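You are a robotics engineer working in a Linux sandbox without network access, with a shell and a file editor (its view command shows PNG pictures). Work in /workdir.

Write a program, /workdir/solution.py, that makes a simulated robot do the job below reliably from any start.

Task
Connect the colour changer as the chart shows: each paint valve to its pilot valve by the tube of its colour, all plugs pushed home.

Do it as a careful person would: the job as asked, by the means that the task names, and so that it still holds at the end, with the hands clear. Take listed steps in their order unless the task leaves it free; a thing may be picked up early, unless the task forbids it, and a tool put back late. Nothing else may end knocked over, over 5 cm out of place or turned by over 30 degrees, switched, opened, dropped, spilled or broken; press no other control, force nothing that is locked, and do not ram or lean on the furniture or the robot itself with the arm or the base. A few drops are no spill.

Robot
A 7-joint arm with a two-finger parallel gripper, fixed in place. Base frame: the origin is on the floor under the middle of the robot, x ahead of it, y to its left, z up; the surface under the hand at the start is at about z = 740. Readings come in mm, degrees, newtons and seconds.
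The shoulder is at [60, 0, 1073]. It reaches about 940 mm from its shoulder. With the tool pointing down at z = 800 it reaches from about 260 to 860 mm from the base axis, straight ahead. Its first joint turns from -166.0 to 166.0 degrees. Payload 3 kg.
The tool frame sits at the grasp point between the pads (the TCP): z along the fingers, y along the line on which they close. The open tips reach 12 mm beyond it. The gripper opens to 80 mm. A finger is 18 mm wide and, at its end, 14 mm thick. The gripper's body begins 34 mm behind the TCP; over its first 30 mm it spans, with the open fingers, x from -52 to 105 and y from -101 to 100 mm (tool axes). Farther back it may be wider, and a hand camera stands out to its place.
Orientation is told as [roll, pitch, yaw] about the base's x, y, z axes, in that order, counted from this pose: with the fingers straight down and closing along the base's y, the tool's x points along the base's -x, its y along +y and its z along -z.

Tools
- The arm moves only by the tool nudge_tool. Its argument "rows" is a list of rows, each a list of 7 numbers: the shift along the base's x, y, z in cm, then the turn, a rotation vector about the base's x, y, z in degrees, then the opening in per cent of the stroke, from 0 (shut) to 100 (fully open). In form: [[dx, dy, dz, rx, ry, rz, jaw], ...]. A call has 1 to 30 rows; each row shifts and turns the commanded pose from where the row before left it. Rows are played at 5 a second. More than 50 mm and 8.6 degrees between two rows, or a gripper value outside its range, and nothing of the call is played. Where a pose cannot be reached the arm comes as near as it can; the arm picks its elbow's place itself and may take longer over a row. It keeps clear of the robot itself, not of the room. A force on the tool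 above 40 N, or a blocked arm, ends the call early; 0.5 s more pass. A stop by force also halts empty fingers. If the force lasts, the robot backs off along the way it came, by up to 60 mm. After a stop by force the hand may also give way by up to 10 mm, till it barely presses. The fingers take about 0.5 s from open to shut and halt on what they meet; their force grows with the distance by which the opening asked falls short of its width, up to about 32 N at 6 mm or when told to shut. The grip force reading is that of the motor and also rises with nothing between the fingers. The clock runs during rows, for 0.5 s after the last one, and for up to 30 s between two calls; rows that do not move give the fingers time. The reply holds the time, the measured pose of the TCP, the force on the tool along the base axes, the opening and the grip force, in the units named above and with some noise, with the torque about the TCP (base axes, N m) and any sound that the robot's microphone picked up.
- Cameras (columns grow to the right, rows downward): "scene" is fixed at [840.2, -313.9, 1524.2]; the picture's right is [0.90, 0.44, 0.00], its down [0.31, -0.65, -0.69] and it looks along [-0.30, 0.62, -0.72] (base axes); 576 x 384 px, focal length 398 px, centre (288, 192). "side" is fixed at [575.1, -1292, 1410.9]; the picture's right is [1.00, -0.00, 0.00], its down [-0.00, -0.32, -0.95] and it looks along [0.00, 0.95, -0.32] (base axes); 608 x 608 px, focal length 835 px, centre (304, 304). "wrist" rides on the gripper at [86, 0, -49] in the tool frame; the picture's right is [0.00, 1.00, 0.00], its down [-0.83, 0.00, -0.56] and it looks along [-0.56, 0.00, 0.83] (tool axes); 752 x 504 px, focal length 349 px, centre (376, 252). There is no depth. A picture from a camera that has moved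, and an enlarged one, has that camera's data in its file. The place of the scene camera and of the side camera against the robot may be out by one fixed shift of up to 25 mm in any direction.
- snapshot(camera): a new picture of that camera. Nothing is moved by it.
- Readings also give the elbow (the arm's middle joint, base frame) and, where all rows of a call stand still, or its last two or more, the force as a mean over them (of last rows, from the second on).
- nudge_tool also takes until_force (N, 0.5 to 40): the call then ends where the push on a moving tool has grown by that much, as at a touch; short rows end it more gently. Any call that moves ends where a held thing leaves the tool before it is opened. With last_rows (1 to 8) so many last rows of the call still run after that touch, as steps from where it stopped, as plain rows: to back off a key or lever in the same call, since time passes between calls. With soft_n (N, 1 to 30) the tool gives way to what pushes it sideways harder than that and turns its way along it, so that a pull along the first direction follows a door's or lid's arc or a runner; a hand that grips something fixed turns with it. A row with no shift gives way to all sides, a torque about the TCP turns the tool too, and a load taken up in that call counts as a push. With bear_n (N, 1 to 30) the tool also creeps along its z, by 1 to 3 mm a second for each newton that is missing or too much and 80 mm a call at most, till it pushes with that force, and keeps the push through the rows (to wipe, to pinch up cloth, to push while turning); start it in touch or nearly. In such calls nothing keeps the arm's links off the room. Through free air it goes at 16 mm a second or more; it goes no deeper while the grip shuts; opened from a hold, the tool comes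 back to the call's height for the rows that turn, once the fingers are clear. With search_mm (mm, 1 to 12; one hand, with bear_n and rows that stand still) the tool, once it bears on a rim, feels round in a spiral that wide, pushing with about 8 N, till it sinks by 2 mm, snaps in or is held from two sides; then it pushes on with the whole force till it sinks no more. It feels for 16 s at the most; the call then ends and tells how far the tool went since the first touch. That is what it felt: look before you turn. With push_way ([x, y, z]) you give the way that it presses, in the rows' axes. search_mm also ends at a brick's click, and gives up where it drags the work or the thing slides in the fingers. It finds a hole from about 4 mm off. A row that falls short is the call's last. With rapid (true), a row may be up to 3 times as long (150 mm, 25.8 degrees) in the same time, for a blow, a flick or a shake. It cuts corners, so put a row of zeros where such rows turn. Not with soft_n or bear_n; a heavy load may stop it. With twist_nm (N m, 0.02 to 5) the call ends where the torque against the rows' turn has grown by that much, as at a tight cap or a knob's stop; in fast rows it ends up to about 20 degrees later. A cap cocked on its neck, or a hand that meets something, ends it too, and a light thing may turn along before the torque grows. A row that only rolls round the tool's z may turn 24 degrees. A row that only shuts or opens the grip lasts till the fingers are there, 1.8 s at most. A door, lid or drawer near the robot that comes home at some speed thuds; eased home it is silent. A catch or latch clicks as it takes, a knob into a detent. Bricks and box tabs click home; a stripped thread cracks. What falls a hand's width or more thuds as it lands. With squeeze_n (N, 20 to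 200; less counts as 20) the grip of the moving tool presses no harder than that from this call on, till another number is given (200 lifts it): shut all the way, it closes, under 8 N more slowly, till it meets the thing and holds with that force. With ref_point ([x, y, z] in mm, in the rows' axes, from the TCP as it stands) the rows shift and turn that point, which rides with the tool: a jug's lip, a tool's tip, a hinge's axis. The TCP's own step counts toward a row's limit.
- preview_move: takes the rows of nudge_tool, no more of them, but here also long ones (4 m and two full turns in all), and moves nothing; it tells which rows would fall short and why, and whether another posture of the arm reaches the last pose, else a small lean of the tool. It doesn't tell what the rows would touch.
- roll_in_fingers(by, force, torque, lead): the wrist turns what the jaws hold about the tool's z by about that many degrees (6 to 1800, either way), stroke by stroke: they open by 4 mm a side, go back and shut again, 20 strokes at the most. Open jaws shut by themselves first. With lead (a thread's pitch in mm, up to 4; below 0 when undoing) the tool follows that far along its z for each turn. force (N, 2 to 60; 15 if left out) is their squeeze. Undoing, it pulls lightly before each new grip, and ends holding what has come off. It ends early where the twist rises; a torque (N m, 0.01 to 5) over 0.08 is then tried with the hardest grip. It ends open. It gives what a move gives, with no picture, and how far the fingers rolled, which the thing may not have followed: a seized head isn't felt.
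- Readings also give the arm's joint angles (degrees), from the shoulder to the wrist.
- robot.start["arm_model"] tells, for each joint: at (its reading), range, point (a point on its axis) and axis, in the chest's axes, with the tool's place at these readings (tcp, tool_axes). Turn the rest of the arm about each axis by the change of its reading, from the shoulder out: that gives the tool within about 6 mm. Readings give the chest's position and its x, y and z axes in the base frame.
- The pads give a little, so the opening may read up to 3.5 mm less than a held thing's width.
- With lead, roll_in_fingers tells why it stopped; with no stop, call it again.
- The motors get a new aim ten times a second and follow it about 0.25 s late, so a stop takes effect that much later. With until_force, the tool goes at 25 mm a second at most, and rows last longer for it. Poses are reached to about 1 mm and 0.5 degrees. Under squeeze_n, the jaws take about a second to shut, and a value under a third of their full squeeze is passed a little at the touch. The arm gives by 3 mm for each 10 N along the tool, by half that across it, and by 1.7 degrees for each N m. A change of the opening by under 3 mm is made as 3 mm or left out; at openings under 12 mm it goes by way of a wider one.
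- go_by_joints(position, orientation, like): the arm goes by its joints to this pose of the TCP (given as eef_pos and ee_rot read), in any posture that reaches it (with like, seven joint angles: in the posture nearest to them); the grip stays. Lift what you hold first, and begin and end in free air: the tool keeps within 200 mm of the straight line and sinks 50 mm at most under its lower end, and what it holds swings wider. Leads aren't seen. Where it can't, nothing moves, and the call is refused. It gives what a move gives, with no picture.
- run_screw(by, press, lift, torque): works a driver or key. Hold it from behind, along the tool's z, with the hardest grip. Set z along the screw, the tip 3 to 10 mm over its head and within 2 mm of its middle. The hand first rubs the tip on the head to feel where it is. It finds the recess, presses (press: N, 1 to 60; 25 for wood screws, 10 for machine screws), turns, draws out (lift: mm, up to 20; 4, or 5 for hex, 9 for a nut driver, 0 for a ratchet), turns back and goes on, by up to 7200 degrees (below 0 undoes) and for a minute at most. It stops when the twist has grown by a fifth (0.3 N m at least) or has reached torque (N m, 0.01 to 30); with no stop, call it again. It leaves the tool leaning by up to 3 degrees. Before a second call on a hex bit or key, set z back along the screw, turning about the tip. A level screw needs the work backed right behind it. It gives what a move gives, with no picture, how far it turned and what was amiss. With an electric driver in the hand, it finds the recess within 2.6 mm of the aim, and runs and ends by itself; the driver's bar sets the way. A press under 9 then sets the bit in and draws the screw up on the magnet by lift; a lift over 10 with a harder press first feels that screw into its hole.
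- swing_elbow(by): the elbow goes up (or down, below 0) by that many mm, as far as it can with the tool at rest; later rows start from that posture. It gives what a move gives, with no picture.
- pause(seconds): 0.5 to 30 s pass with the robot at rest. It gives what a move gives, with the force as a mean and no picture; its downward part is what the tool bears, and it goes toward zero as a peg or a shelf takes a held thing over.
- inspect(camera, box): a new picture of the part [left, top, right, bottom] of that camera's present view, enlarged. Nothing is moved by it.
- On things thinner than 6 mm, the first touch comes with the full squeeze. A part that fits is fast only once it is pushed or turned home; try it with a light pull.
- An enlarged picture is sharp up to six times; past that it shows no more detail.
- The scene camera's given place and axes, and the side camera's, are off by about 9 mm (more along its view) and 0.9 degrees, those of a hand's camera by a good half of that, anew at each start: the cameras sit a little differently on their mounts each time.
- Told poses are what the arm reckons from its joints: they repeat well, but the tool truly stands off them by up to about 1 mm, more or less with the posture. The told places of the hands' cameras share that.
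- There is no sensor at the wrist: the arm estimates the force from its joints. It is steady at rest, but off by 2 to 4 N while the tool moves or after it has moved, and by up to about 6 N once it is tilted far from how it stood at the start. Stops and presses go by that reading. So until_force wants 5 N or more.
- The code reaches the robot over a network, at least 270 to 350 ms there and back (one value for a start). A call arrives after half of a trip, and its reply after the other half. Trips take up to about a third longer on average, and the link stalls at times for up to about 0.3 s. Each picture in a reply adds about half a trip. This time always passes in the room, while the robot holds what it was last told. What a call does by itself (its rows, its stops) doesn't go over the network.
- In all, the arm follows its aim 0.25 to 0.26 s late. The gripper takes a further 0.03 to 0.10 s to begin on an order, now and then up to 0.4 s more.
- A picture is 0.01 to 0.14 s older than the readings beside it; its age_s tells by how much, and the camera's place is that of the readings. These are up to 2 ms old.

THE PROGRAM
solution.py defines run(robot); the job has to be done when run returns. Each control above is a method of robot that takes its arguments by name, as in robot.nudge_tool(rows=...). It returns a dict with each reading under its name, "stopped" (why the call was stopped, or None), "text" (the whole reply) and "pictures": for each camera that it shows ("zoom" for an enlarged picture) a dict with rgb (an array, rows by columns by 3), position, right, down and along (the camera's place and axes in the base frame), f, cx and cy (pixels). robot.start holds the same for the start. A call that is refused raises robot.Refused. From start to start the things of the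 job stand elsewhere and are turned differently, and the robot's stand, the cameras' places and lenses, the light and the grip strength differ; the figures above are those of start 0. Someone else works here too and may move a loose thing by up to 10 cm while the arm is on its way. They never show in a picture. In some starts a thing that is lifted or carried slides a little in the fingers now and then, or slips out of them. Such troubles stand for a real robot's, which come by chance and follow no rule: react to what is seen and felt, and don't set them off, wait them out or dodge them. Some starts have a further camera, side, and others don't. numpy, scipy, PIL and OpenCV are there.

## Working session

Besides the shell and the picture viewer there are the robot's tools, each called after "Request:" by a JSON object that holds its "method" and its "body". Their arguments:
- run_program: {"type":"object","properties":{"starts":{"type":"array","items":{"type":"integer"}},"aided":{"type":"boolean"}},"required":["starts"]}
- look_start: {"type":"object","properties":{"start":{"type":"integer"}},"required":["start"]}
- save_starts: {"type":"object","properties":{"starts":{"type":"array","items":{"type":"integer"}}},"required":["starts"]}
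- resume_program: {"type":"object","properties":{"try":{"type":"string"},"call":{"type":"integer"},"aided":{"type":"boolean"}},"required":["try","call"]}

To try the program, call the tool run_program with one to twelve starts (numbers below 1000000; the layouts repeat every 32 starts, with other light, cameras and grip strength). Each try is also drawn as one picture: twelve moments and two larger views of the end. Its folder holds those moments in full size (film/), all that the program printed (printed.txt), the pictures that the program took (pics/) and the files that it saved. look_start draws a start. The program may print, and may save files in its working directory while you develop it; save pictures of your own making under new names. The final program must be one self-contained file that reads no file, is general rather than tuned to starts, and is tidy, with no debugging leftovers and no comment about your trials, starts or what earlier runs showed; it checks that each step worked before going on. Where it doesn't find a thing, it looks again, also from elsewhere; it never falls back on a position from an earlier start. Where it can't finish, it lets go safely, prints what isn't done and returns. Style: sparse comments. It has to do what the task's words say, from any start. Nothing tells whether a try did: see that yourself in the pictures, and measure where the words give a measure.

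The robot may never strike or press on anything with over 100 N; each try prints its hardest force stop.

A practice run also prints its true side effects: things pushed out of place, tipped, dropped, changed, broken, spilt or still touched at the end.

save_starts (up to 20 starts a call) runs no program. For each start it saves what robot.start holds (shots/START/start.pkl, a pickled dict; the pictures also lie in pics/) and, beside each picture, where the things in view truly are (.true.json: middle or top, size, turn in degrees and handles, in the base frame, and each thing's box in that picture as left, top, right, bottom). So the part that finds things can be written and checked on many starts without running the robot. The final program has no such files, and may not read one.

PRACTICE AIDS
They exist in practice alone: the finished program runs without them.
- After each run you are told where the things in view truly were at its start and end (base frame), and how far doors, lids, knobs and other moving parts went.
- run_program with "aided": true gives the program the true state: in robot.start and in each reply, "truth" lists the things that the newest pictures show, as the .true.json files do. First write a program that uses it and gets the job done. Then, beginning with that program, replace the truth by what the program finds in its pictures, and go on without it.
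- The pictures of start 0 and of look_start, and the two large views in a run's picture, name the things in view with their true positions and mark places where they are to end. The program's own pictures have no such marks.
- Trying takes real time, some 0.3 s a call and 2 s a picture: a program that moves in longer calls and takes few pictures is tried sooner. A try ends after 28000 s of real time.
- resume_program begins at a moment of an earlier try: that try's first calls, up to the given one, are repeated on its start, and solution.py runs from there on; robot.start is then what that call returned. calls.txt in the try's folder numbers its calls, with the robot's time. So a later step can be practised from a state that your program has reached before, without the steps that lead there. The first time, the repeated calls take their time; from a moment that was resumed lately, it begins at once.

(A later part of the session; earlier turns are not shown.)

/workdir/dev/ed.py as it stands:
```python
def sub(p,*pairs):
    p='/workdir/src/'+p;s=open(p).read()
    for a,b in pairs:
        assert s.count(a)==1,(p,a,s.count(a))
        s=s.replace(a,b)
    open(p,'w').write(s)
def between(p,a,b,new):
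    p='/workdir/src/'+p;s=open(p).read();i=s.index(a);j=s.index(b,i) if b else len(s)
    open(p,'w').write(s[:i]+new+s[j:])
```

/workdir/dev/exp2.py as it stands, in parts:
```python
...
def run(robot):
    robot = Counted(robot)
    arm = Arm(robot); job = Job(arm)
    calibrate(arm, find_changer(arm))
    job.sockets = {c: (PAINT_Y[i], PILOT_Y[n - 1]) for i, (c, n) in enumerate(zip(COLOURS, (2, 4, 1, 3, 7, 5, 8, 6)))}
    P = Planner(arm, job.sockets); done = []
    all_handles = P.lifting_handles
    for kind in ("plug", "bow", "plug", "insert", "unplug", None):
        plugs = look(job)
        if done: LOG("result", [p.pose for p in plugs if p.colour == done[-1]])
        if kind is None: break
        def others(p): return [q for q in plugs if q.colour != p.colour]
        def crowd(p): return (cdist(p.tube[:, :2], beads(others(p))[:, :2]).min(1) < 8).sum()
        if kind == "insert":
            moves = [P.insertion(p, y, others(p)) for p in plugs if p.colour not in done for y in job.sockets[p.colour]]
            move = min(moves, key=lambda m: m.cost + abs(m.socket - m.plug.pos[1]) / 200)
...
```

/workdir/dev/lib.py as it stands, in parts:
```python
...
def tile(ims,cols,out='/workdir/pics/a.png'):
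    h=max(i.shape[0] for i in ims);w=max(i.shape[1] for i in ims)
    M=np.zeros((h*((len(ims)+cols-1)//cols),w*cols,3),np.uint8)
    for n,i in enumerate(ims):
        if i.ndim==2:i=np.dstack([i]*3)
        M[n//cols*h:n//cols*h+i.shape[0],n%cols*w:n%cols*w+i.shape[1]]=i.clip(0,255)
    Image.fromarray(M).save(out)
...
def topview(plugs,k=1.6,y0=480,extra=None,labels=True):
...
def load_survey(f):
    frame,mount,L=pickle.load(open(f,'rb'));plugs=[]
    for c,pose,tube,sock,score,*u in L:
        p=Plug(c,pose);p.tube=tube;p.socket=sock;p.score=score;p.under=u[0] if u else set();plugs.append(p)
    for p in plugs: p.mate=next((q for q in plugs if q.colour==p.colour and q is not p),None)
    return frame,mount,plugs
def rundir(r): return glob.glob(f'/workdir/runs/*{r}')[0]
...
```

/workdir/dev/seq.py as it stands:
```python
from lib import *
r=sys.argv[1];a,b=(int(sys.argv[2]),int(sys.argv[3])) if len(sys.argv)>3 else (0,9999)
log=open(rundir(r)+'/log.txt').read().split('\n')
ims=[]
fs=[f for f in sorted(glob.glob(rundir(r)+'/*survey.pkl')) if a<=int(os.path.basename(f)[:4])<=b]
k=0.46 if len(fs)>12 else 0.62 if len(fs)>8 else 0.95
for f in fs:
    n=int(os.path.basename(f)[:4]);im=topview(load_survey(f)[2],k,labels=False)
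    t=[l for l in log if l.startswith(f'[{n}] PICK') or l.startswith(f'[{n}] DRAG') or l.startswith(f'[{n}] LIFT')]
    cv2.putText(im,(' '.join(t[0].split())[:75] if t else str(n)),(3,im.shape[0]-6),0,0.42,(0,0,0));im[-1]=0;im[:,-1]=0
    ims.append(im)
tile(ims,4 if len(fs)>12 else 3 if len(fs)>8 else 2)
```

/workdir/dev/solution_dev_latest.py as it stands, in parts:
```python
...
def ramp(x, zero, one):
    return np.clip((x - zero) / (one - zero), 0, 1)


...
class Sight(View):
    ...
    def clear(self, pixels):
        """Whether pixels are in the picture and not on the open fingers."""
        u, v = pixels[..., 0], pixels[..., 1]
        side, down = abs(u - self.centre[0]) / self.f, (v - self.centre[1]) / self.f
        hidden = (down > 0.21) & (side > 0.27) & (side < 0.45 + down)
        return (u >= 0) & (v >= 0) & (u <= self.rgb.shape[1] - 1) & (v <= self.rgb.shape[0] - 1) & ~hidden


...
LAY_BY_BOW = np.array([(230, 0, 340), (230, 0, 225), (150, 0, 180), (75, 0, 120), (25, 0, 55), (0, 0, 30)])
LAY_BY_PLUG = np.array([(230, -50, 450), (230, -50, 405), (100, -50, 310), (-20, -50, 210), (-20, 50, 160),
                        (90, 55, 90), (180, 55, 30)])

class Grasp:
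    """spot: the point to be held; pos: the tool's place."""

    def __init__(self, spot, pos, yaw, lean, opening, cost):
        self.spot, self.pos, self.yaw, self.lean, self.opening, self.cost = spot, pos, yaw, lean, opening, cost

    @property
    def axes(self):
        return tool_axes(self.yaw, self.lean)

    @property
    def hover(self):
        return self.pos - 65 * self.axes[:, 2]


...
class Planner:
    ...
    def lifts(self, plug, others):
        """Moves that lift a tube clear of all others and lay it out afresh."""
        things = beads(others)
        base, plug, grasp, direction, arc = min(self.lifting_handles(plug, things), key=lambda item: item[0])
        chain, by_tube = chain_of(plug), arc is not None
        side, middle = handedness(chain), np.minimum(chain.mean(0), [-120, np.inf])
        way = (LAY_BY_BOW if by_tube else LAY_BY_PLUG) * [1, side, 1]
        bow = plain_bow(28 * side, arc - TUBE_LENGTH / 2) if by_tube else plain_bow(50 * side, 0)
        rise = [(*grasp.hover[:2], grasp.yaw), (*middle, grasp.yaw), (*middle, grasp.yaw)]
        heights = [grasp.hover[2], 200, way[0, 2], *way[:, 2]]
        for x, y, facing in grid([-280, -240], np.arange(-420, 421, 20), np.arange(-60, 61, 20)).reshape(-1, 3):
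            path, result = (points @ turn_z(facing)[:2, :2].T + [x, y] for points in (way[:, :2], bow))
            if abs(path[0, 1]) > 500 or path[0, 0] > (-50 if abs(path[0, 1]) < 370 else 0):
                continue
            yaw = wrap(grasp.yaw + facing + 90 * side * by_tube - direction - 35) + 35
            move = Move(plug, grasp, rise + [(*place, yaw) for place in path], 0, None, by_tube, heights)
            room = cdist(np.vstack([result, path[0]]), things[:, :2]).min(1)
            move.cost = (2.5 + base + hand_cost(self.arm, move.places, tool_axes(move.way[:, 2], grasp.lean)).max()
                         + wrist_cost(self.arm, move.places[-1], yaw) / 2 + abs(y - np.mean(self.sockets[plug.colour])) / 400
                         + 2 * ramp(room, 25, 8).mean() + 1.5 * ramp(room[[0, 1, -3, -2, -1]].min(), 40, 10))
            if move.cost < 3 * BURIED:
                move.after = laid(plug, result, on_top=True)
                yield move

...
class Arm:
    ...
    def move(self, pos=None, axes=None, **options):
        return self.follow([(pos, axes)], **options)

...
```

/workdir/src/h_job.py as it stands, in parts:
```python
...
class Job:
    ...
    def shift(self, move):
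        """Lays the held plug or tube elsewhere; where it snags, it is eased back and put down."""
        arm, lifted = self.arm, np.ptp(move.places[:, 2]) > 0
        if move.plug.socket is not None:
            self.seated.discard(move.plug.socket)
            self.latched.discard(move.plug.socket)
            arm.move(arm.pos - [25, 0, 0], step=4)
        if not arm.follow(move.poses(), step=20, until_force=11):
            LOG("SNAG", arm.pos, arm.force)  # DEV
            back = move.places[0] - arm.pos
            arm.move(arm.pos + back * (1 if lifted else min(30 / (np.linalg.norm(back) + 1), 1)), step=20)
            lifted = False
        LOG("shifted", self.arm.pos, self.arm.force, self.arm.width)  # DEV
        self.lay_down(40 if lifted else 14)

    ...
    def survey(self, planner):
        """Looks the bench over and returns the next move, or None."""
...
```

```bash
cd /workdir && for s in 28 27 11284 4107 24312 23127; do echo == $s; grep -E "predict|LIFT|result|FAILED|SNAG|heard|shifted" runs/015_start$s/log.txt | cut -c1-190; done; cd dev; python3 seq.py 015_start28
```

```text
== 28
[46] predict [-106.5  390.     6.5    0.     0. ] [-106.5  290.     6.5    0.     0. ]
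[46] LIFT plug green [-154.3   95.4    5.6   26.9    0.5] to [-100.  395.    0.] [-154.3   95.4   13. ] 26.89 0.0 cost 6.03
[55] shifted [-99.3 395.1  28.1] [0.5 0.6 0.8] 11.7
[60] heard set()
[86] result [array([-198.8,  276.4,    5.4,  -37.5,    0.9]), array([-99.7, 397. ,   6.6,  -3.9,  -4.4])]
[86] predict [-104.   328.     6.5    0.     0. ] [-84.  272.    6.5   0.    0. ]
[86] LIFT bow red [-195.6  373.1    5.2  -15.9    1.4] to [-280.  300.   90.] [-375.5  406.1   13. ] 58.05 0.0 cost 3.77
[95] shifted [-280.   300.    29.1] [0.9 0.2 1.8] 3.1
[100] heard set()
[126] result [array([-112.3,  356.9,    6.1,    4.5,    1.2]), array([-94.1, 272.3,   7.1,   3.7,  -3.4])]
[126] predict [-134.1  206.3    6.5   20.     0. ] [-99.9 112.3   6.5  20.    0. ]
[126] LIFT plug yellow [-89.7 157.7   6.3  -6.6   0.4] to [-92.  109.9  20. ] [-89.7 157.7  13. ] -6.59 0.0 cost 5.3
[135] shifted [-92.3 109.   28.5] [-0.6 -0.6  2.5] 11.8
[140] heard set()
[166] result [array([-197.8,   92.1,    5.8,  -13.8,    0. ]), array([-575.4,  -28.8,    6.5, -155.8,    0. ])]
[212] result [array([ -13. , -286. ,   39.8,    0. ,    0. ]), array([ -40.6, -235.7,    6.2,    2.1,   -0.4])]
[212] predict [-134.1  206.3    6.5   20.     0. ] [-99.9 112.3   6.5  20.    0. ]
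[212] LIFT unplug white [ -13.  -286.    39.8    0.     0. ] to [-92.  109.9  20. ] [ -23. -286.   48.] 0 25.0 cost 12.57
[222] shifted [-92.4 110.2  29.2] [-1.8 -1.   0.2] 11.7
[227] heard {'snap', 'pop'}
[256] result [array([-84.4, 114.6,   6.7,  25.9,  -4.1]), array([-209.2,  189.5,    5.5,   50.3,    0.6])]
== 27
[43] predict [-236.6  435.2    6.5   60.     0. ] [-150.   385.2    6.5   60.     0. ]
[43] LIFT plug green [-78.3 132.1   6.    9.9   0.5] to [-142.4  388.4   60. ] [-78.3 132.1  13. ] 9.87 0.0 cost 5.77
[52] shifted [-142.1  388.8   28.4] [-0.6  0.2 -0.4] 11.7
[57] heard set()
[83] result [array([-286.5,  360.3,    5.8,  101.4,   -0.2]), array([-142.5,  387.3,    7.7,   62.9,   -8.7])]
[83] predict [-104.   188.     6.5    0.     0. ] [-84.  132.    6.5   0.    0. ]
[83] LIFT bow orange [-46.9 284.5   6.6 -11.5  -1.9] to [-280.  160.   90.] [-227.2  307.9   13. ] 56.67 0.0 cost 3.11
[92] shifted [-279.3  159.8   30.2] [-1.4  1.   0.1] 2.7
[97] heard set()
[123] result [array([-91. , 138.5,   6.4,   1.8,   0.5]), array([-111.9,  213. ,    6.4,    7.9,    0.1])]
[123] predict [-106.5   30.     6.5    0.     0. ] [-106.5  -70.     6.5    0.     0. ]
[123] LIFT plug blue [-67.4   2.1   6.4 -22.8   0.6] to [-100.  -75.    0.] [-67.4   2.1  13. ] -22.85 0.0 cost 5.35
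[132] shifted [-99.7 -75.   29.2] [-0.8  0.7 -1.5] 11.7
[137] heard set()
[163] result [array([-206.6,   23.7,    6.1,   20.2,    1. ]), array([-104.3,  -75.2,    7.2,   -2. ,   -3.1])]
[209] result [array([ -13. , -184. ,   39.8,    0. ,    0. ]), array([ -65.8, -108.2,    6.5,   24.1,    0.8])]
[209] predict [-106.5 -210.     6.5    0.     0. ] [-106.5 -310.     6.5    0.     0. ]
[209] LIFT unplug purple [ -13.  -184.    39.8    0.     0. ] to [-100. -315.    0.] [ -23. -184.   48.] 0 25.0 cost 12.28
[219] shifted [-100.3 -314.5   28.4] [-0.8  0.6 -0.7] 11.3
[224] heard {'snap', 'pop'}
[253] result [array([-191.4, -192.3,    6.9,   36.4,   -1. ]), array([ -89.8, -314. ,    7.3,    2.2,   -3.1])]
== 11284
[46] predict [-150.  -405.2    6.5  -60.     0. ] [-236.6 -455.2    6.5  -60.     0. ]
[46] LIFT plug orange [-194.1  107.2    6.3    5.1    0.3] to [-237.6 -463.4  -60. ] [-192.   107.4   15.7] 5.14 25.0 cost 7.83
[56] shifted [-236.7 -464.3   28.6] [ 0.6  1.4 -0.4] 11.8
[61] heard set()
[90] result [array([-237. , -461.8,    7.5,  -58.9,   -7.1]), array([-170.9, -354. ,   10. ,  -64.8,  -18.3])]
[90] predict [-105.  -253.9    6.5  -20.     0. ] [-105.4 -313.4    6.5  -20.     0. ]
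[90] LIFT bow brown [  11.9 -361.     6.9  -19.8   -2.2] to [-280. -220.   70.] [-165.7 -318.3   13. ] 51.65 0.0 cost 3.32
[99] shifted [-279.4 -219.7   29.3] [1.  0.  1.1] 3.0
[104] heard set()
[130] result [array([-102.7, -232.9,    6.5,  -16.7,    0.3]), array([-113.6, -307.4,    6.7,  -19.2,   -0.4])]
[130] predict [-110.  -365.2    6.5  -60.     0. ] [-196.6 -415.2    6.5  -60.     0. ]
[130] LIFT plug white [ -51.1 -152.6    6.7   -6.3    0.7] to [-102.4 -368.4  -60. ] [ -49.  -152.9   15.7] -6.33 25.0 cost 6.24
[139] shifted [-102.9 -369.5   29.4] [0.1 1.2 0.9] 11.6
[144] heard set()
[173] result [array([-269.9, -355.5,    7. , -123.6,   -0.3]), array([-105. , -367.3,    6.4,  -79.4,   -0.2])]
[219] result [array([-13. ,  17. ,  39.8,   0. ,   0. ]), array([-90.1, 103.4,   6.2,  38. ,  -0.1])]
[219] predict [-106.5  130.     6.5    0.     0. ] [-106.5   30.     6.5    0.     0. ]
[219] LIFT unplug green [-13.   17.   39.8   0.    0. ] to [-100.   25.    0.] [-23.  17.  48.] 0 25.0 cost 11.59
[229] shifted [-99.3  25.4  29.4] [ 0.2 -0.5  0.4] 11.5
[234] heard {'snap', 'pop'}
[263] result [array([-185.8,  141.5,    6.1,   40.4,    0.5]), array([-88.9,  25.9,   7. ,   3.1,  -4. ])]
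== 4107
[43] predict [-236.6  295.2    6.5   60.     0. ] [-150.   245.2    6.5   60.     0. ]
[43] LIFT plug orange [-104.2  241.7    5.6   11.3   -0.2] to [-142.4  248.4   60. ] [-104.2  241.7   13. ] 11.35 0.0 cost 7.43
[52] shifted [-143.   248.1   28.9] [-0.2 -1.2  0.2] 11.8
[57] heard set()
[83] result [array([-144.9,  247.4,    8.2,   57.2,  -13.7]), array([-268.7,  259. ,    9.5,   71.4,   -1.6])]
[83] predict [-163.2  474.6    6.5   40.     0. ] [-111.8  444.5    6.5   40.     0. ]
[83] LIFT bow purple [-104.8 -134.2    5.2  -15.6    1.5] to [-280.  340.  130.] [-283. -104.   13.] 61.87 0.0 cost 4.47
[93] shifted [-281.   341.9   29.5] [0.7 1.  0.6] 3.1
[98] heard set()
[124] result [array([-189.2,  493.3,    5.1,   43.8,    0.3]), array([-126. ,  449.7,    5.3,   44.1,   -0.2])]
[124] predict [-134.1   86.3    6.5   20.     0. ] [-99.9  -7.7   6.5  20.    0. ]
[124] LIFT plug green [-114.9   52.7    5.3  -30.4    0.1] to [-92.  -10.1  20. ] [-114.9   52.7   13. ] -30.43 0.0 cost 5.55
[133] shifted [-92.3  -9.4  28.9] [-1.  -0.4  0.5] 11.8
[138] heard set()
[164] result [array([-224.7,   72.1,    5.2,   63.9,    0.8]), array([-92.9,  -7.8,   6.7,  21.6,  -5.3])]
[210] result [array([ -13. , -286. ,   39.8,    0. ,    0. ]), array([ -45.6, -199.3,    5.2,   15.6,    0.4])]
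[210] predict [-106.5 -150.     6.5    0.     0. ] [-106.5 -250.     6.5    0.     0. ]
[210] LIFT unplug white [ -13.  -286.    39.8    0.     0. ] to [-100. -255.    0.] [ -23. -286.   48.] 0 25.0 cost 11.54
[220] shifted [ -99.7 -255.    29.6] [-2.7  0.1  0.3] 11.5
[225] heard {'snap', 'pop'}
[254] result [array([-191.4, -138.5,    5.6,   42.4,    0.4]), array([ -88.8, -252.7,    6.6,    2.5,   -3. ])]
== 24312
[43] predict [-99.9 307.7   6.5 -20.    0. ] [-134.1  213.7    6.5  -20.     0. ]
[43] LIFT plug green [-63.4  52.8   6.7 -17.6   0.1] to [-92.  310.1 -20. ] [-63.4  52.8  13. ] -17.56 0.0 cost 6.14
[52] shifted [-92.  311.1  29.3] [-1.6  0.8  1.3] 11.7
[57] heard set()
[83] result [array([-100.8,  312. ,    8.1,  -12.3,   -6.4]), array([-293.6,  237.9,    9.9,  -25. ,  -15.8])]
[83] predict [-170.8  408.2    6.5   40.     0. ] [-104.2  391.     6.5   40.     0. ]
[83] LIFT bow red [-92.3 369.4   6.6  18.9   0.3] to [-280.  280.  -50.] [-261.2  317.7   13. ] -25.66 0.0 cost 3.39
[92] shifted [-280.5  281.1   29.4] [-0.2  0.6  0.8] 2.6
[97] heard set()
[123] result [array([-140.1,  413.5,    6.9,   37.2,   -0.6]), array([-122.8,  344.5,    8.6,   27.8,   -9.6])]
[123] predict [-94.1 466.3   6.5  20.    0. ] [-59.9 372.3   6.5  20.    0. ]
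[123] LIFT plug purple [-170.9 -174.9    6.8   -8.1   -0.7] to [-52.  369.9 -20. ] [-169.5 -176.5   15.7] -48.06 25.0 cost 8.53
[133] shifted [-50.7 371.2  29.4] [ 0.8 -0.4  0.4] 11.4
[138] heard set()
[164] result [array([-156.7,  515.7,    7.3,   45. ,   -0.1]), array([-54. , 374.7,   7.9, -10.2,  -5.9])]
[216] result [array([-13. , -17. ,  39.8,   0. ,   0. ]), array([ -77.8, -100.9,    6.2,  -28. ,    1.1])]
[216] predict [-106.5   30.     6.5    0.     0. ] [-106.5  -70.     6.5    0.     0. ]
[216] LIFT unplug blue [-13.  -17.   39.8   0.    0. ] to [-100.   35.    0.] [-23. -17.  48.] 0 25.0 cost 12.08
[226] shifted [-99.6  35.2  28.8] [ 0.8 -0.6  0.3] 11.2
[231] heard {'pop', 'snap'}
[260] result [array([-231.8, -120.4,    6.2,  -66. ,    0.9]), array([-88.9,  33.1,   7.6,   1.8,  -6.3])]
== 23127
[43] predict [-115.    66.8    6.5  -40.     0. ] [-179.3   -9.8    6.5  -40.     0. ]
[43] LIFT plug green [-107.6   35.9    6.2  -13.9    0.2] to [-177.5  -17.8  -40. ] [-107.6   35.9   13. ] -13.86 0.0 cost 5.82
[52] shifted [-177.8  -18.4   28.7] [-1.3 -0.6 -0.6] 11.5
[57] heard set()
[83] result [array([-178.3,  -19. ,    7.5,  -38.5,   -6.4]), array([-154.2,  100.9,   12. ,  -47.7,  -22.9])]
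[83] predict [-127.2 -271.7    6.5  -40.     0. ] [-147.8 -327.4    6.5  -40.     0. ]
[83] LIFT bow white [-117.9 -238.6    6.6  -17.9    1.1] to [-280. -180.   50.] [-295.9 -196.5   13. ] 52.09 0.0 cost 3.29
[92] shifted [-280.1 -180.2   29.9] [ 0.5 -0.2 -0.3] 2.8
[97] heard set()
[123] result [array([-152.2, -319. ,    6.6,  -39.3,   -0.1]), array([-116. , -253. ,    7. ,  -32.4,   -1.2])]
[123] predict [-110.  -365.2    6.5  -60.     0. ] [-196.6 -415.2    6.5  -60.     0. ]
[123] LIFT plug purple [ -44.5 -210.5    7.4    7.4    6.9] to [-102.4 -368.4  -60. ] [ -42.5 -210.2   15.7] 7.38 25.0 cost 6.78
[132] shifted [-102.5 -369.    28.8] [ 0.8 -0.4 -1.3] 11.7
[137] heard set()
[163] result [array([-251.6, -363.2,    8.5,  -72. ,   -8.2]), array([-107.5, -365.1,    6.3,  -53.3,   -0.3])]
[209] result [array([-13. , -17. ,  39.8,   0. ,   0. ]), array([-71.2, -97. ,   6.4, -27.1,   0.7])]
[209] predict [-106.5  -70.     6.5    0.     0. ] [-106.5 -170.     6.5    0.     0. ]
[209] LIFT unplug blue [-13.  -17.   39.8   0.    0. ] to [-100.  -65.    0.] [-23. -17.  48.] 0 25.0 cost 11.54
[219] shifted [-99.6 -65.5  28.9] [-0.4  0.6 -0.2] 11.3
[224] heard {'pop', 'snap'}
[253] result [array([-248. , -189.4,    6.6,  -67.7,    1.9]), array([-88.4, -67.7,   7. ,  -4.1,  -2.4])]
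```

View /workdir/pics/a.png

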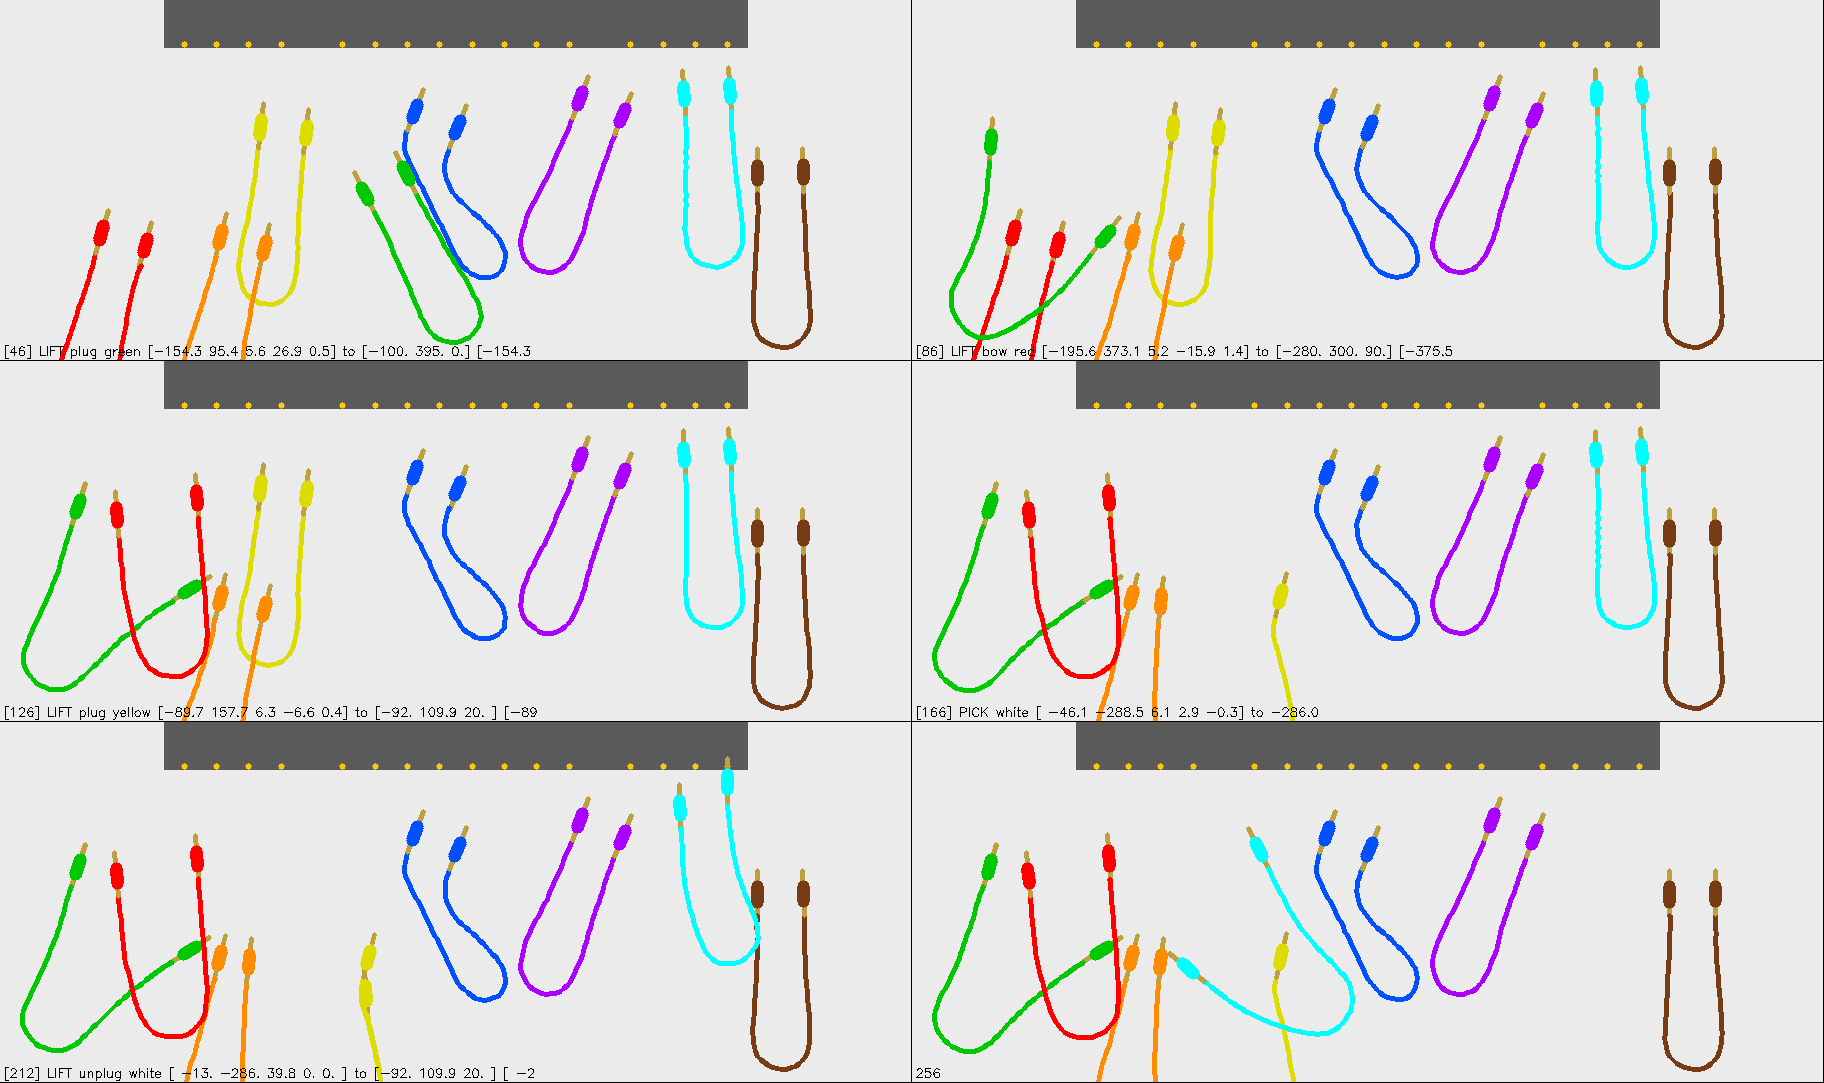

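```bash
cd /workdir && ls runs/015_start28/film; dev/tr.sh 015_start28 126 141 | cut -c1-200; cat dev/tr.sh; for s in 28 27 11284 4107 24312 23127; do grep -E "LIFT (plug|unplug)" runs/015_start$s/log.txt | while read a b; do n=${a//[\[\]]/}; echo -n "$s: "; awk -v n=$n '$1>=n+6 && $1<=n+10 {printf "%s:%s ", $1,$2}' runs/015_start$s/calls.txt; echo; done; done
```

```text
00_0s.png
01_19s.png
02_45s.png
03_67s.png
04_138s.png
05_164s.png
06_218s.png
07_264s.png
08_342s.png
09_401s.png
10_509s.png
11_602s.png
127 286.7 [-88.7 157.1 148.4] [-0.2 -0.1 -6.5] F [-1.1 0.9 1.4] w 80.0 [ 35. 24. 5. 114. -3. 42. 4.] []
128 288.3 [-89. 157.9 76.2] [-0.2 -0.1 -6.5] F [ 0.5 -0.6 1.9] w 80.0 [ 36. 33. 4. 114. -5. 34. 5.] []
130 290.3 [-89.1 157.8 76.3] [-0.2 -0.1 -6.5] F [ 0.4 -0.8 1.8] w 21.2 [ 36. 33. 4. 114. -5. 34. 5.] []
131 294.4 [-89.3 157.6 13.3] [-0.2 -0.1 -6.5] F [0.2 0.9 2. ] w 21.2 [ 36. 41. 4. 111. -6. 28. 6.] []
132 295.8 [-89.3 157.5 13.5] [ 0.3 -0.3 -6.5] F [ 0.5 -0.6 0.6] w 11.8 [ 36. 41. 4. 111. -5. 28. 5.] []
133 319.3 [-80.5 225.2 448.7] [ 0.3 -0.3 19.8] F [-0.7 1.1 0.3] w 11.8 [ 36. 10. 12. 88. -2. 82. -17.] []
134 342.1 [-222. 63.9 118.7] [ 0.3 -0.3 19.8] F [-0.5 -0.6 1.1] w 11.8 [ 29. 13. -1. 138. 1. 29. -38.] []
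135 349.5 [-92.3 109. 28.5] [ 0.3 -0.2 19.8] F [-0.6 -0.6 2.5] w 11.8 [ 35. 39. 1. 111. -0. 30. -29.] []
136 351.6 [-92.4 107.6 16.1] [ 0.3 -0.3 19.8] F [ 0.1 -1. 2.3] w 11.7 [ 35. 40. 1. 111. -0. 29. -29.] []
137 352.8 [-92.3 107.6 16.3] [ 0.3 -0.3 19.8] F [ 0.4 -1. 2.8] w 39.7 [ 35. 40. 1. 111. -0. 29. -29.] []
138 354.4 [-92.7 106.3 70.7] [ 0.3 -0.3 19.8] F [ 0.7 0.1 -0.3] w 39.7 [ 34. 34. 1. 113. -0. 34. -29.] []
139 355.7 [-92.6 106.3 70.5] [ 0.3 -0.3 19.8] F [0.8 0.8 0. ] w 79.7 [ 34. 34. 1. 113. -0. 34. -29.] []
140 358.8 [-92.7 105.3 128.9] [ 0.3 -0.3 19.8] F [0.1 0.5 0.1] w 79.7 [ 36. 27. -0. 113. 1. 40. -30.] []
141 361.3 [-131.7 368.2 197.9] [ 0. 12.4 -0.2] F [ 0.3 -0.4 0. ] w 79.7 [ 55. 22. 5. 107. 1. 63. 15.] []
[126] survey 16
[126] result [array([-112.3, 356.9, 6.1, 4.5, 1.2]), array([-94.1, 272.3, 7.1, 3.7, -3.4])]
[126] predict [-134.1 206.3 6.5 20. 0. ] [-99.9 112.3 6.5 20. 0. ]
[126] LIFT plug yellow [-89.7 157.7 6.3 -6.6 0.4] to [-92. 109.9 20. ] [-89.7 157.7 13. ] -6.59 0.0 cost 5.3
[129] hover [ 1.8 -0.2 -1.8 0. -0.3] 0.05 0.77 0.88
[131] down [ 0.4 -0.2 0.3] [0.2 0.9 2. ]
[132] shut 11.8
[135] shifted [-92.3 109. 28.5] [-0.6 -0.6 2.5] 11.8
[140] heard set()
#!/bin/bash
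awk -v a=$2 -v b=$3 '$1>=a && $1<=b' /workdir/runs/$1/trace.txt | sed -E "s/'stops so far: ([0-9]+), the hardest at ([0-9]+) N'/S\1:\2/; s/ +/ /g; s/; the commanded.*//; s/the force on the tool //" | cut -c1-230
awk -F'[][]' -v a=$2 -v b=$3 '$2>=a && $2<=b' /workdir/runs/$1/log.txt | grep -v plan | sed -E 's/ +/ /g'
28: 52:76.2 53:99.5 54:122.5 55:138.2 56:140.4 
28: 132:295.8 133:319.3 134:342.1 135:349.5 136:351.6 
28: 218:482.3 219:484.5 220:508.5 221:531.5 222:552.5 
27: 49:74.3 50:97.6 51:120.5 52:137.7 53:139.8 
27: 129:297.4 130:320.2 131:343.1 132:350.5 133:352.6 
27: 215:481.7 216:483.9 217:507.4 218:530.7 219:535.2 
11284: 52:81.8 53:105.0 54:129.1 55:152.3 56:156.1 
11284: 136:318.6 137:341.7 138:364.7 139:378.9 140:381.1 
11284: 225:517.6 226:519.8 227:543.5 228:567.8 229:574.4 
4107: 49:73.5 50:95.9 51:118.4 52:127.4 53:129.5 
4107: 130:307.7 131:329.7 132:352.0 133:360.9 134:363.1 
4107: 216:490.2 217:492.5 218:516.4 219:539.5 220:546.1 
24312: 49:71.8 50:95.2 51:118.1 52:127.7 53:129.9 
24312: 129:284.6 130:307.7 131:332.1 132:355.2 133:361.2 
24312: 222:507.7 223:510.0 224:532.9 225:556.4 226:561.6 
23127: 49:71.4 50:94.7 51:117.5 52:126.4 53:128.6 
23127: 129:279.2 130:302.6 131:325.3 132:337.9 133:340.1 
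23127: 215:468.8 216:471.0 217:494.6 218:517.4 219:525.6 
```

View /workdir/runs/015_start28/film.png

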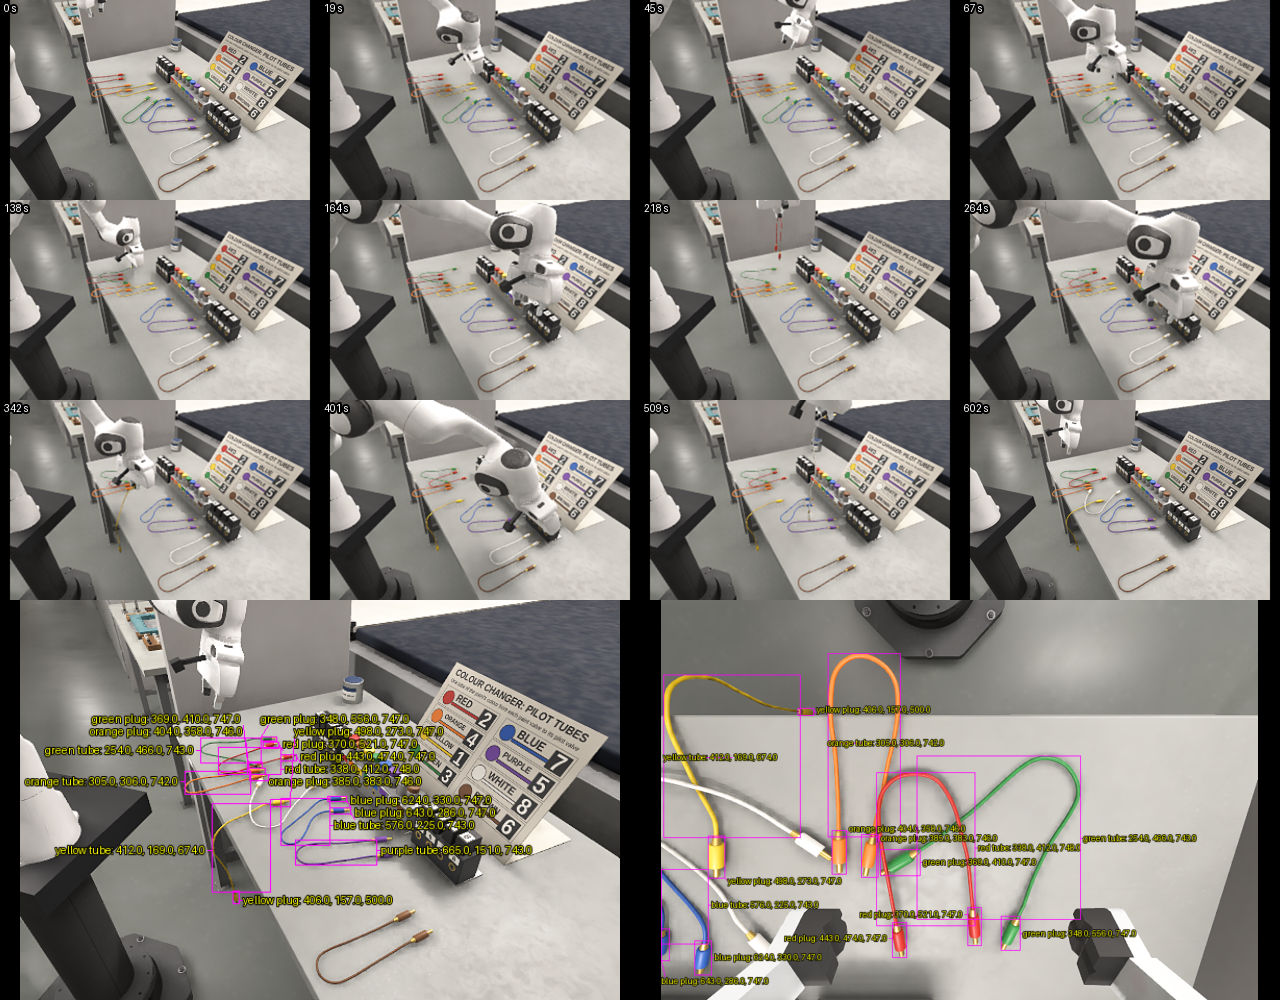

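```bash
cd /workdir/dev && python3 - <<'E'
from ed import *
between('e2_plan.py',"LAY_BY_PLUG = ","\n\nclass Grasp","""LAY_BY_PLUG = np.array([(280, -40, 430), (280, -40, 355), (185, -40, 275), (95, -35, 190), (80, 40, 135),
                        (125, 55, 80), (180, 55, 30)])
""")
sub('e2_plan.py',("""            if abs(path[0, 1]) > 500 or path[0, 0] > (-50 if abs(path[0, 1]) < 370 else 0):
""","""            if abs(result[:, 1]).max() > 480 or (result[:, 0] > np.where(abs(result[:, 1]) < 370, -70, -20)).any():
"""),("room = cdist(np.vstack([result, path[0]]), things[:, :2]).min(1)","room = cdist(result, things[:, :2]).min(1)"),
("ramp(room[[0, 1, -3, -2, -1]].min(), 40, 10)","ramp(room[[0, 1, -2, -1]].min(), 50, 10)"))
sub('h_job.py',("""            arm.move(arm.pos - [25, 0, 0], step=4)
""","""            arm.move(arm.pos - [25, 0, 0], step=4)
            arm.heard.clear()
"""))
E
sed -i 's/("plug", "bow", "plug", "insert", "unplug", None)/("plug", "plug", "insert", "unplug", None)/' exp2.py
./build.sh && cp ../solution.py ../dev/solution_dev_latest.py && cat exp2.py >> ../solution.py && python3 -m py_compile ../solution.py && echo ok
```

```text
1680 solution.py
ok
```

Request:
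{"method": "run_program", "body": {"starts": [24312,11284,28,29]}}

```text
start 24312: the program ran to its end; ended at 461 s after 212 calls; force stops 0; side effects: none; picture: runs/016_start24312/film.png
truly, at the start (base frame, mm): red tube middle [269.0, 490.0, 743.0]; red plug middle [296.0, 600.0, 746.0], turned -26.0 degrees; red plug middle [339.0, 579.0, 746.0], turned -26.0 degrees; orange tube middle [288.0, 302.0, 742.0]; orange plug middle [372.0, 377.0, 746.0], turned -60.0 degrees; orange plug middle [396.0, 336.0, 746.0], turned -60.0 degrees; yellow tube middle [445.0, 329.0, 744.0]; yellow plug middle [489.0, 428.0, 746.0], turned -37.0 degrees; yellow plug middle [512.0, 421.0, 747.0], turned -25.0 degrees; green tube middle [484.0, 308.0, 744.0]; green plug middle [585.0, 375.0, 746.0], turned -63.0 degrees; green plug middle [587.0, 328.0, 746.0], turned -64.0 degrees; blue tube middle [568.0, 190.0, 743.0]; blue plug middle [624.0, 289.0, 746.0], turned -42.0 degrees; blue plug middle [660.0, 257.0, 746.0], turned -42.0 degrees; purple tube middle [567.0, 91.0, 744.0]
truly, at the end (base frame, mm): red tube middle [264.0, 440.0, 745.0]; red plug middle [188.0, 535.0, 747.0], turned 23.0 degrees; red plug middle [288.0, 557.0, 748.0], turned 9.0 degrees; orange tube middle [288.0, 302.0, 742.0]; orange plug middle [372.0, 377.0, 746.0], turned -60.0 degrees; orange plug middle [396.0, 336.0, 746.0], turned -60.0 degrees; yellow tube middle [479.0, 326.0, 743.0]; yellow plug middle [465.0, 440.0, 749.0], turned -167.0 degrees; yellow plug middle [482.0, 427.0, 747.0], turned 167.0 degrees; green tube middle [302.0, 445.0, 743.0]; green plug middle [385.0, 531.0, 747.0], turned -48.0 degrees; green plug middle [421.0, 441.0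, 747.0], turned -77.0 degrees; blue tube middle [531.0, 233.0, 745.0]; blue plug middle [578.0, 344.0, 748.0], turned -40.0 degrees; blue plug middle [641.0, 274.0, 747.0], turned -51.0 degrees; purple tube middle [567.0, 91.0, 744.0]

start 11284: the program ran to its end; ended at 468 s after 215 calls; force stops 0; side effects: none; picture: runs/016_start11284/film.png
truly, at the start (base frame, mm): red tube middle [262.0, 554.0, 743.0]; red plug middle [338.0, 637.0, 746.0], turned -55.0 degrees; red plug middle [366.0, 598.0, 746.0], turned -55.0 degrees; orange tube middle [330.0, 288.0, 743.0]; orange plug middle [392.0, 382.0, 746.0], turned -45.0 degrees; orange plug middle [417.0, 358.0, 746.0], turned -40.0 degrees; yellow tube middle [384.0, 445.0, 743.0]; yellow plug middle [426.0, 551.0, 746.0], turned -34.0 degrees; yellow plug middle [466.0, 524.0, 746.0], turned -34.0 degrees; green tube middle [419.0, 286.0, 743.0]; green plug middle [493.0, 372.0, 746.0], turned -57.0 degrees; green plug middle [522.0, 334.0, 746.0], turned -52.0 degrees; blue tube middle [498.0, 217.0, 743.0]; blue plug middle [567.0, 307.0, 746.0], turned -50.0 degrees; blue plug middle [598.0, 270.0, 746.0], turned -50.0 degrees; purple tube middle [545.0, 132.0, 743.0]
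truly, at the end (base frame, mm): red tube middle [262.0, 554.0, 743.0]; red plug middle [338.0, 637.0, 746.0], turned -55.0 degrees; red plug middle [366.0, 598.0, 746.0], turned -55.0 degrees; orange tube middle [330.0, 288.0, 743.0]; orange plug middle [393.0, 381.0, 747.0], turned -47.0 degrees; orange plug middle [417.0, 357.0, 747.0], turned -40.0 degrees; yellow tube middle [360.0, 374.0, 749.0]; yellow plug middle [319.0, 490.0, 747.0], turned 1.0 degrees; yellow plug middle [419.0, 476.0, 748.0], turned -7.0 degrees; green tube middle [401.0, 352.0, 744.0]; green plug middle [483.0, 440.0, 747.0], turned -63.0 degrees; green plug middle [522.0, 348.0, 747.0], turned -75.0 degrees; blue tube middle [551.0, 162.0, 748.0]; blue plug middle [469.0, 248.0, 747.0], turned 21.0 degrees; blue plug middle [563.0, 283.0, 747.0], turned 14.0 degrees; purple tube middle [545.0, 132.0, 743.0]

start 28: the program ran to its end; ended at 460 s after 212 calls; force stops 0; side effects: none; picture: runs/016_start28/film.png
truly, at the start (base frame, mm): red tube middle [216.0, 398.0, 743.0]; red plug middle [300.0, 473.0, 746.0], turned -60.0 degrees; red plug middle [324.0, 431.0, 746.0], turned -60.0 degrees; orange tube middle [303.0, 304.0, 742.0]; orange plug middle [385.0, 382.0, 746.0], turned -59.0 degrees; orange plug middle [410.0, 341.0, 747.0], turned -58.0 degrees; yellow tube middle [425.0, 346.0, 743.0]; yellow plug middle [497.0, 433.0, 746.0], turned -51.0 degrees; yellow plug middle [527.0, 396.0, 746.0], turned -51.0 degrees; green tube middle [513.0, 194.0, 743.0]; green plug middle [524.0, 307.0, 746.0], turned -18.0 degrees; green plug middle [570.0, 292.0, 746.0], turned -18.0 degrees; blue tube middle [576.0, 225.0, 743.0]; blue plug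 middle [624.0, 330.0, 746.0], turned -66.0 degrees; blue plug middle [643.0, 286.0, 746.0], turned -66.0 degrees; purple tube middle [665.0, 151.0, 743.0]
truly, at the end (base frame, mm): red tube middle [326.0, 421.0, 744.0]; red plug middle [348.0, 526.0, 748.0], turned -38.0 degrees; red plug middle [417.0, 503.0, 747.0], turned -37.0 degrees; orange tube middle [303.0, 304.0, 742.0]; orange plug middle [385.0, 382.0, 746.0], turned -59.0 degrees; orange plug middle [410.0, 341.0, 747.0], turned -58.0 degrees; yellow tube middle [425.0, 346.0, 743.0]; yellow plug middle [497.0, 433.0, 746.0], turned -51.0 degrees; yellow plug middle [527.0, 396.0, 746.0], turned -51.0 degrees; green tube middle [138.0, 366.0, 711.0]; green plug middle [198.0, 442.0, 747.0], turned -58.0 degrees; green plug middle [237.0, 413.0, 747.0], turned -59.0 degrees; blue tube middle [576.0, 224.0, 743.0]; blue plug middle [623.0, 329.0, 747.0], turned -64.0 degrees; blue plug middle [643.0, 286.0, 747.0], turned -66.0 degrees; purple tube middle [665.0, 151.0, 743.0]

start 29: the program ran to its end; ended at 484 s after 219 calls; force stops 0; side effects: none; picture: runs/016_start29/film.png
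truly, at the start (base frame, mm): red tube middle [154.0, 337.0, 743.0]; red plug middle [210.0, 435.0, 746.0], turned -42.0 degrees; red plug middle [247.0, 403.0, 747.0], turned -43.0 degrees; orange tube middle [241.0, 394.0, 743.0]; orange plug middle [302.0, 489.0, 746.0], turned -45.0 degrees; orange plug middle [336.0, 455.0, 746.0], turned -45.0 degrees; yellow tube middle [255.0, 309.0, 744.0]; yellow plug middle [347.0, 374.0, 746.0], turned -67.0 degrees; yellow plug middle [368.0, 328.0, 747.0], turned -69.0 degrees; green tube middle [361.0, 321.0, 743.0]; green plug middle [441.0, 400.0, 746.0], turned -59.0 degrees; green plug middle [468.0, 359.0, 746.0], turned -58.0 degrees; blue tube middle [524.0, 157.0, 743.0]; blue plug middle [541.0, 269.0, 746.0], turned -21.0 degrees; blue plug middle [586.0, 253.0, 746.0], turned -21.0 degrees; purple tube middle [497.0, 58.0, 744.0]
truly, at the end (base frame, mm): red tube middle [155.0, 343.0, 743.0]; red plug middle [210.0, 435.0, 747.0], turned -43.0 degrees; red plug middle [234.0, 425.0, 746.0], turned -34.0 degrees; orange tube middle [142.0, 470.0, 744.0]; orange plug middle [149.0, 591.0, 747.0], turned -19.0 degrees; orange plug middle [235.0, 543.0, 748.0], turned -30.0 degrees; yellow tube middle [263.0, 307.0, 743.0]; yellow plug middle [347.0, 374.0, 747.0], turned -67.0 degrees; yellow plug middle [360.0, 362.0, 747.0], turned -48.0 degrees; green tube middle [353.0, 216.0, 743.0]; green plug middle [455.0, 280.0, 747.0], turned -75.0 degrees; green plug middle [466.0, 198.0, 747.0], turned -78.0 degrees; blue tube middle [422.0, 220.0, 751.0]; blue plug middle [443.0, 338.0, 748.0], turned -38.0 degrees; blue plug middle [534.0, 272.0, 747.0], turned -44.0 degrees; purple tube middle [482.0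, 78.0, 743.0]
```

```bash
cd /workdir && for s in 28 29 11284 24312; do echo == $s; grep -E "predict|LIFT|result|FAILED|SNAG" runs/016_start$s/log.txt | sed -E 's/ +/ /g; s/array//g' | cut -c1-150; done; cd dev; python3 - <<'E'
from lib import *
ims=[]
for s in (28,29,11284,24312):
    for f in sorted(glob.glob(rundir(f'016_start{s}')+'/*survey.pkl')):
        im=topview(load_survey(f)[2],0.38,y0=520,labels=False); im[-1]=0; im[:,-1]=0; ims.append(im)
tile(ims,5)
E
```

```text
== 28
[46] predict [-134.1 426.3 6.5 20. 0. ] [-99.9 332.3 6.5 20. 0. ]
[46] LIFT plug green [-154.2 95.6 5.7 26.8 0.5] to [-129.7 433.2 20. ] [-154.2 95.6 13. ] 26.77 0.0 cost 5.95
[86] result [([-130.7, 436.7, 7.5, 23.9, -11.5]), ([-86.7, 328.7, 5.6, 9. , 0.8])]
[86] predict [-134.1 366.3 6.5 20. 0. ] [-99.9 272.3 6.5 20. 0. ]
[86] LIFT plug red [-195.4 373. 5.4 -16.1 1.5] to [-129.7 373.2 0. ] [-195.4 373. 13. ] -36.08 0.0 cost 6.63
[126] result [([-123.9, 376. , 7.6, 6.1, -5.9]), ([-91.8, 310.4, 6.1, 8.2, 0.8])]
[172] result [([ -13. , -286. , 39.8, 0. , 0. ]), ([ -39.3, -235.1, 5.8, 1.8, 0.2])]
[172] predict [-150. -205.2 6.5 -60. 0. ] [-236.6 -255.2 6.5 -60. 0. ]
[172] LIFT unplug white [ -13. -286. 39.8 0. 0. ] to [-237.6 -263.4 -60. ] [ -23. -286. 48.] 0 25.0 cost 12.46
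[212] result [([-235.2, -274.2, 7. , -66.1, -5. ]), ([-146.7, -231.3, 6.2, -54. , 0.3])]
== 29
[49] predict [-134.1 466.3 6.5 20. 0. ] [-99.9 372.3 6.5 20. 0. ]
[49] LIFT plug orange [-82.2 234.2 6.6 -0.4 0.4] to [-92. 369.9 20. ] [-82.2 234.2 13. ] -0.44 0.0 cost 5.61
[89] result [([-118.2, 461.4, 7. , 26.2, -1.5]), ([-91.5, 367.1, 8.1, 15.8, -7.4])]
[89] predict [-115. 46.8 6.5 -40. 0. ] [-179.3 -29.8 6.5 -40. 0. ]
[89] LIFT plug green [-57. 73.8 6.4 -12.7 -0.4] to [-177.5 -37.8 -20. ] [-57. 73.8 13. ] 7.31 0.0 cost 5.73
[129] result [([-121.9, 27.7, 6.3, -31.4, 0.1]), ([-175.2, -39.7, 8. , -28. , -6.4])]
[176] result [([-13. , -17. , 39.8, 0. , 0. ]), ([-40.7, -89. , 6.3, 24.3, 0.2])]
[176] predict [-106.5 70. 6.5 0. 0. ] [-106.5 -30. 6.5 0. 0. ]
[176] LIFT unplug blue [-13. -17. 39.8 0. 0. ] to [-100. 75. 0.] [-23. -17. 48.] 0 25.0 cost 12.84
[219] result [([-71.9, -35.4, 7.1, 0.3, -2.8]), ([-89.8, 76.2, 8.3, 4. , -9.4])]
== 11284
[46] predict [-99.9 127.7 6.5 -20. 0. ] [-134.1 33.7 6.5 -20. 0. ]
[46] LIFT plug green [-136.8 17.1 6.5 -7. -0. ] to [-129.7 26.8 -20. ] [-136.8 17.1 13. ] -7.05 0.0 cost 5.86
[86] result [([-88.9, 119.4, 6. , -17.7, 0.5]), ([-128.8, 25.7, 7.1, -26.4, -4.1])]
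[86] predict [-179.3 269.8 6.5 40. 0. ] [-115. 193.2 6.5 40. 0. ]
[86] LIFT plug yellow [-41.8 191. 6.4 11.2 -1.1] to [-106.8 193.6 40. ] [-39.8 191.4 15.7] 11.25 25.0 cost 6.6
[126] result [([-169.3, 269.5, 6.3, 46. , -0.9]), ([-108.1, 188.9, 8.6, 37.5, -12. ])]
[172] result [([-13. , -17. , 39.8, 0. , 0. ]), ([-108.4, -109.5, 6.1, -48.1, 0.1])]
[172] predict [-236.6 -24.8 6.5 60. 0. ] [-150. -74.8 6.5 60. 0. ]
[172] LIFT unplug blue [-13. -17. 39.8 0. 0. ] to [-237.6 -16.6 60. ] [-23. -17. 48.] 0 25.0 cost 12.41
[215] result [([-233.5, -8.6, 7.4, 64.4, -5. ]), ([-142.4, -49.8, 6.3, 58.7, -0.8])]
== 24312
[43] predict [-99.9 307.7 6.5 -20. 0. ] [-134.1 213.7 6.5 -20. 0. ]
[43] LIFT plug green [-63.3 52.8 6.6 -17.6 -0.1] to [-92. 310.1 -20. ] [-63.3 52.8 13. ] -17.57 0.0 cost 5.93
[83] result [([-131.8, 216.1, 6.3, -29.5, 1.1]), ([-91.7, 310.2, 8.4, -13. , -8.7])]
[83] predict [-236.6 435.2 6.5 60. 0. ] [-150. 385.2 6.5 60. 0. ]
[83] LIFT plug red [-92.3 369.3 6.7 18.8 0.4] to [-142.4 388.4 60. ] [-92.3 369.3 13. ] 18.79 0.0 cost 5.73
[123] result [([-229.3, 443.4, 6.9, 67.7, -0.6]), ([-143. , 388.5, 8.3, 54.6, -7.7])]
[169] result [([-13. , -17. , 39.8, 0. , 0. ]), ([ -76.3, -100.6, 6.1, -28. , 1.2])]
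[169] predict [-106.5 30. 6.5 0. 0. ] [-106.5 -70. 6.5 0. 0. ]
[169] LIFT unplug blue [-13. -17. 39.8 0. 0. ] to [-100. 35. 0.] [-23. -17. 48.] 0 25.0 cost 12.1
[212] result [([-94.3, -59.1, 5.9, -5.6, 0.9]), ([-89.6, 34.8, 7.8, 4.8, -6.9])]
```

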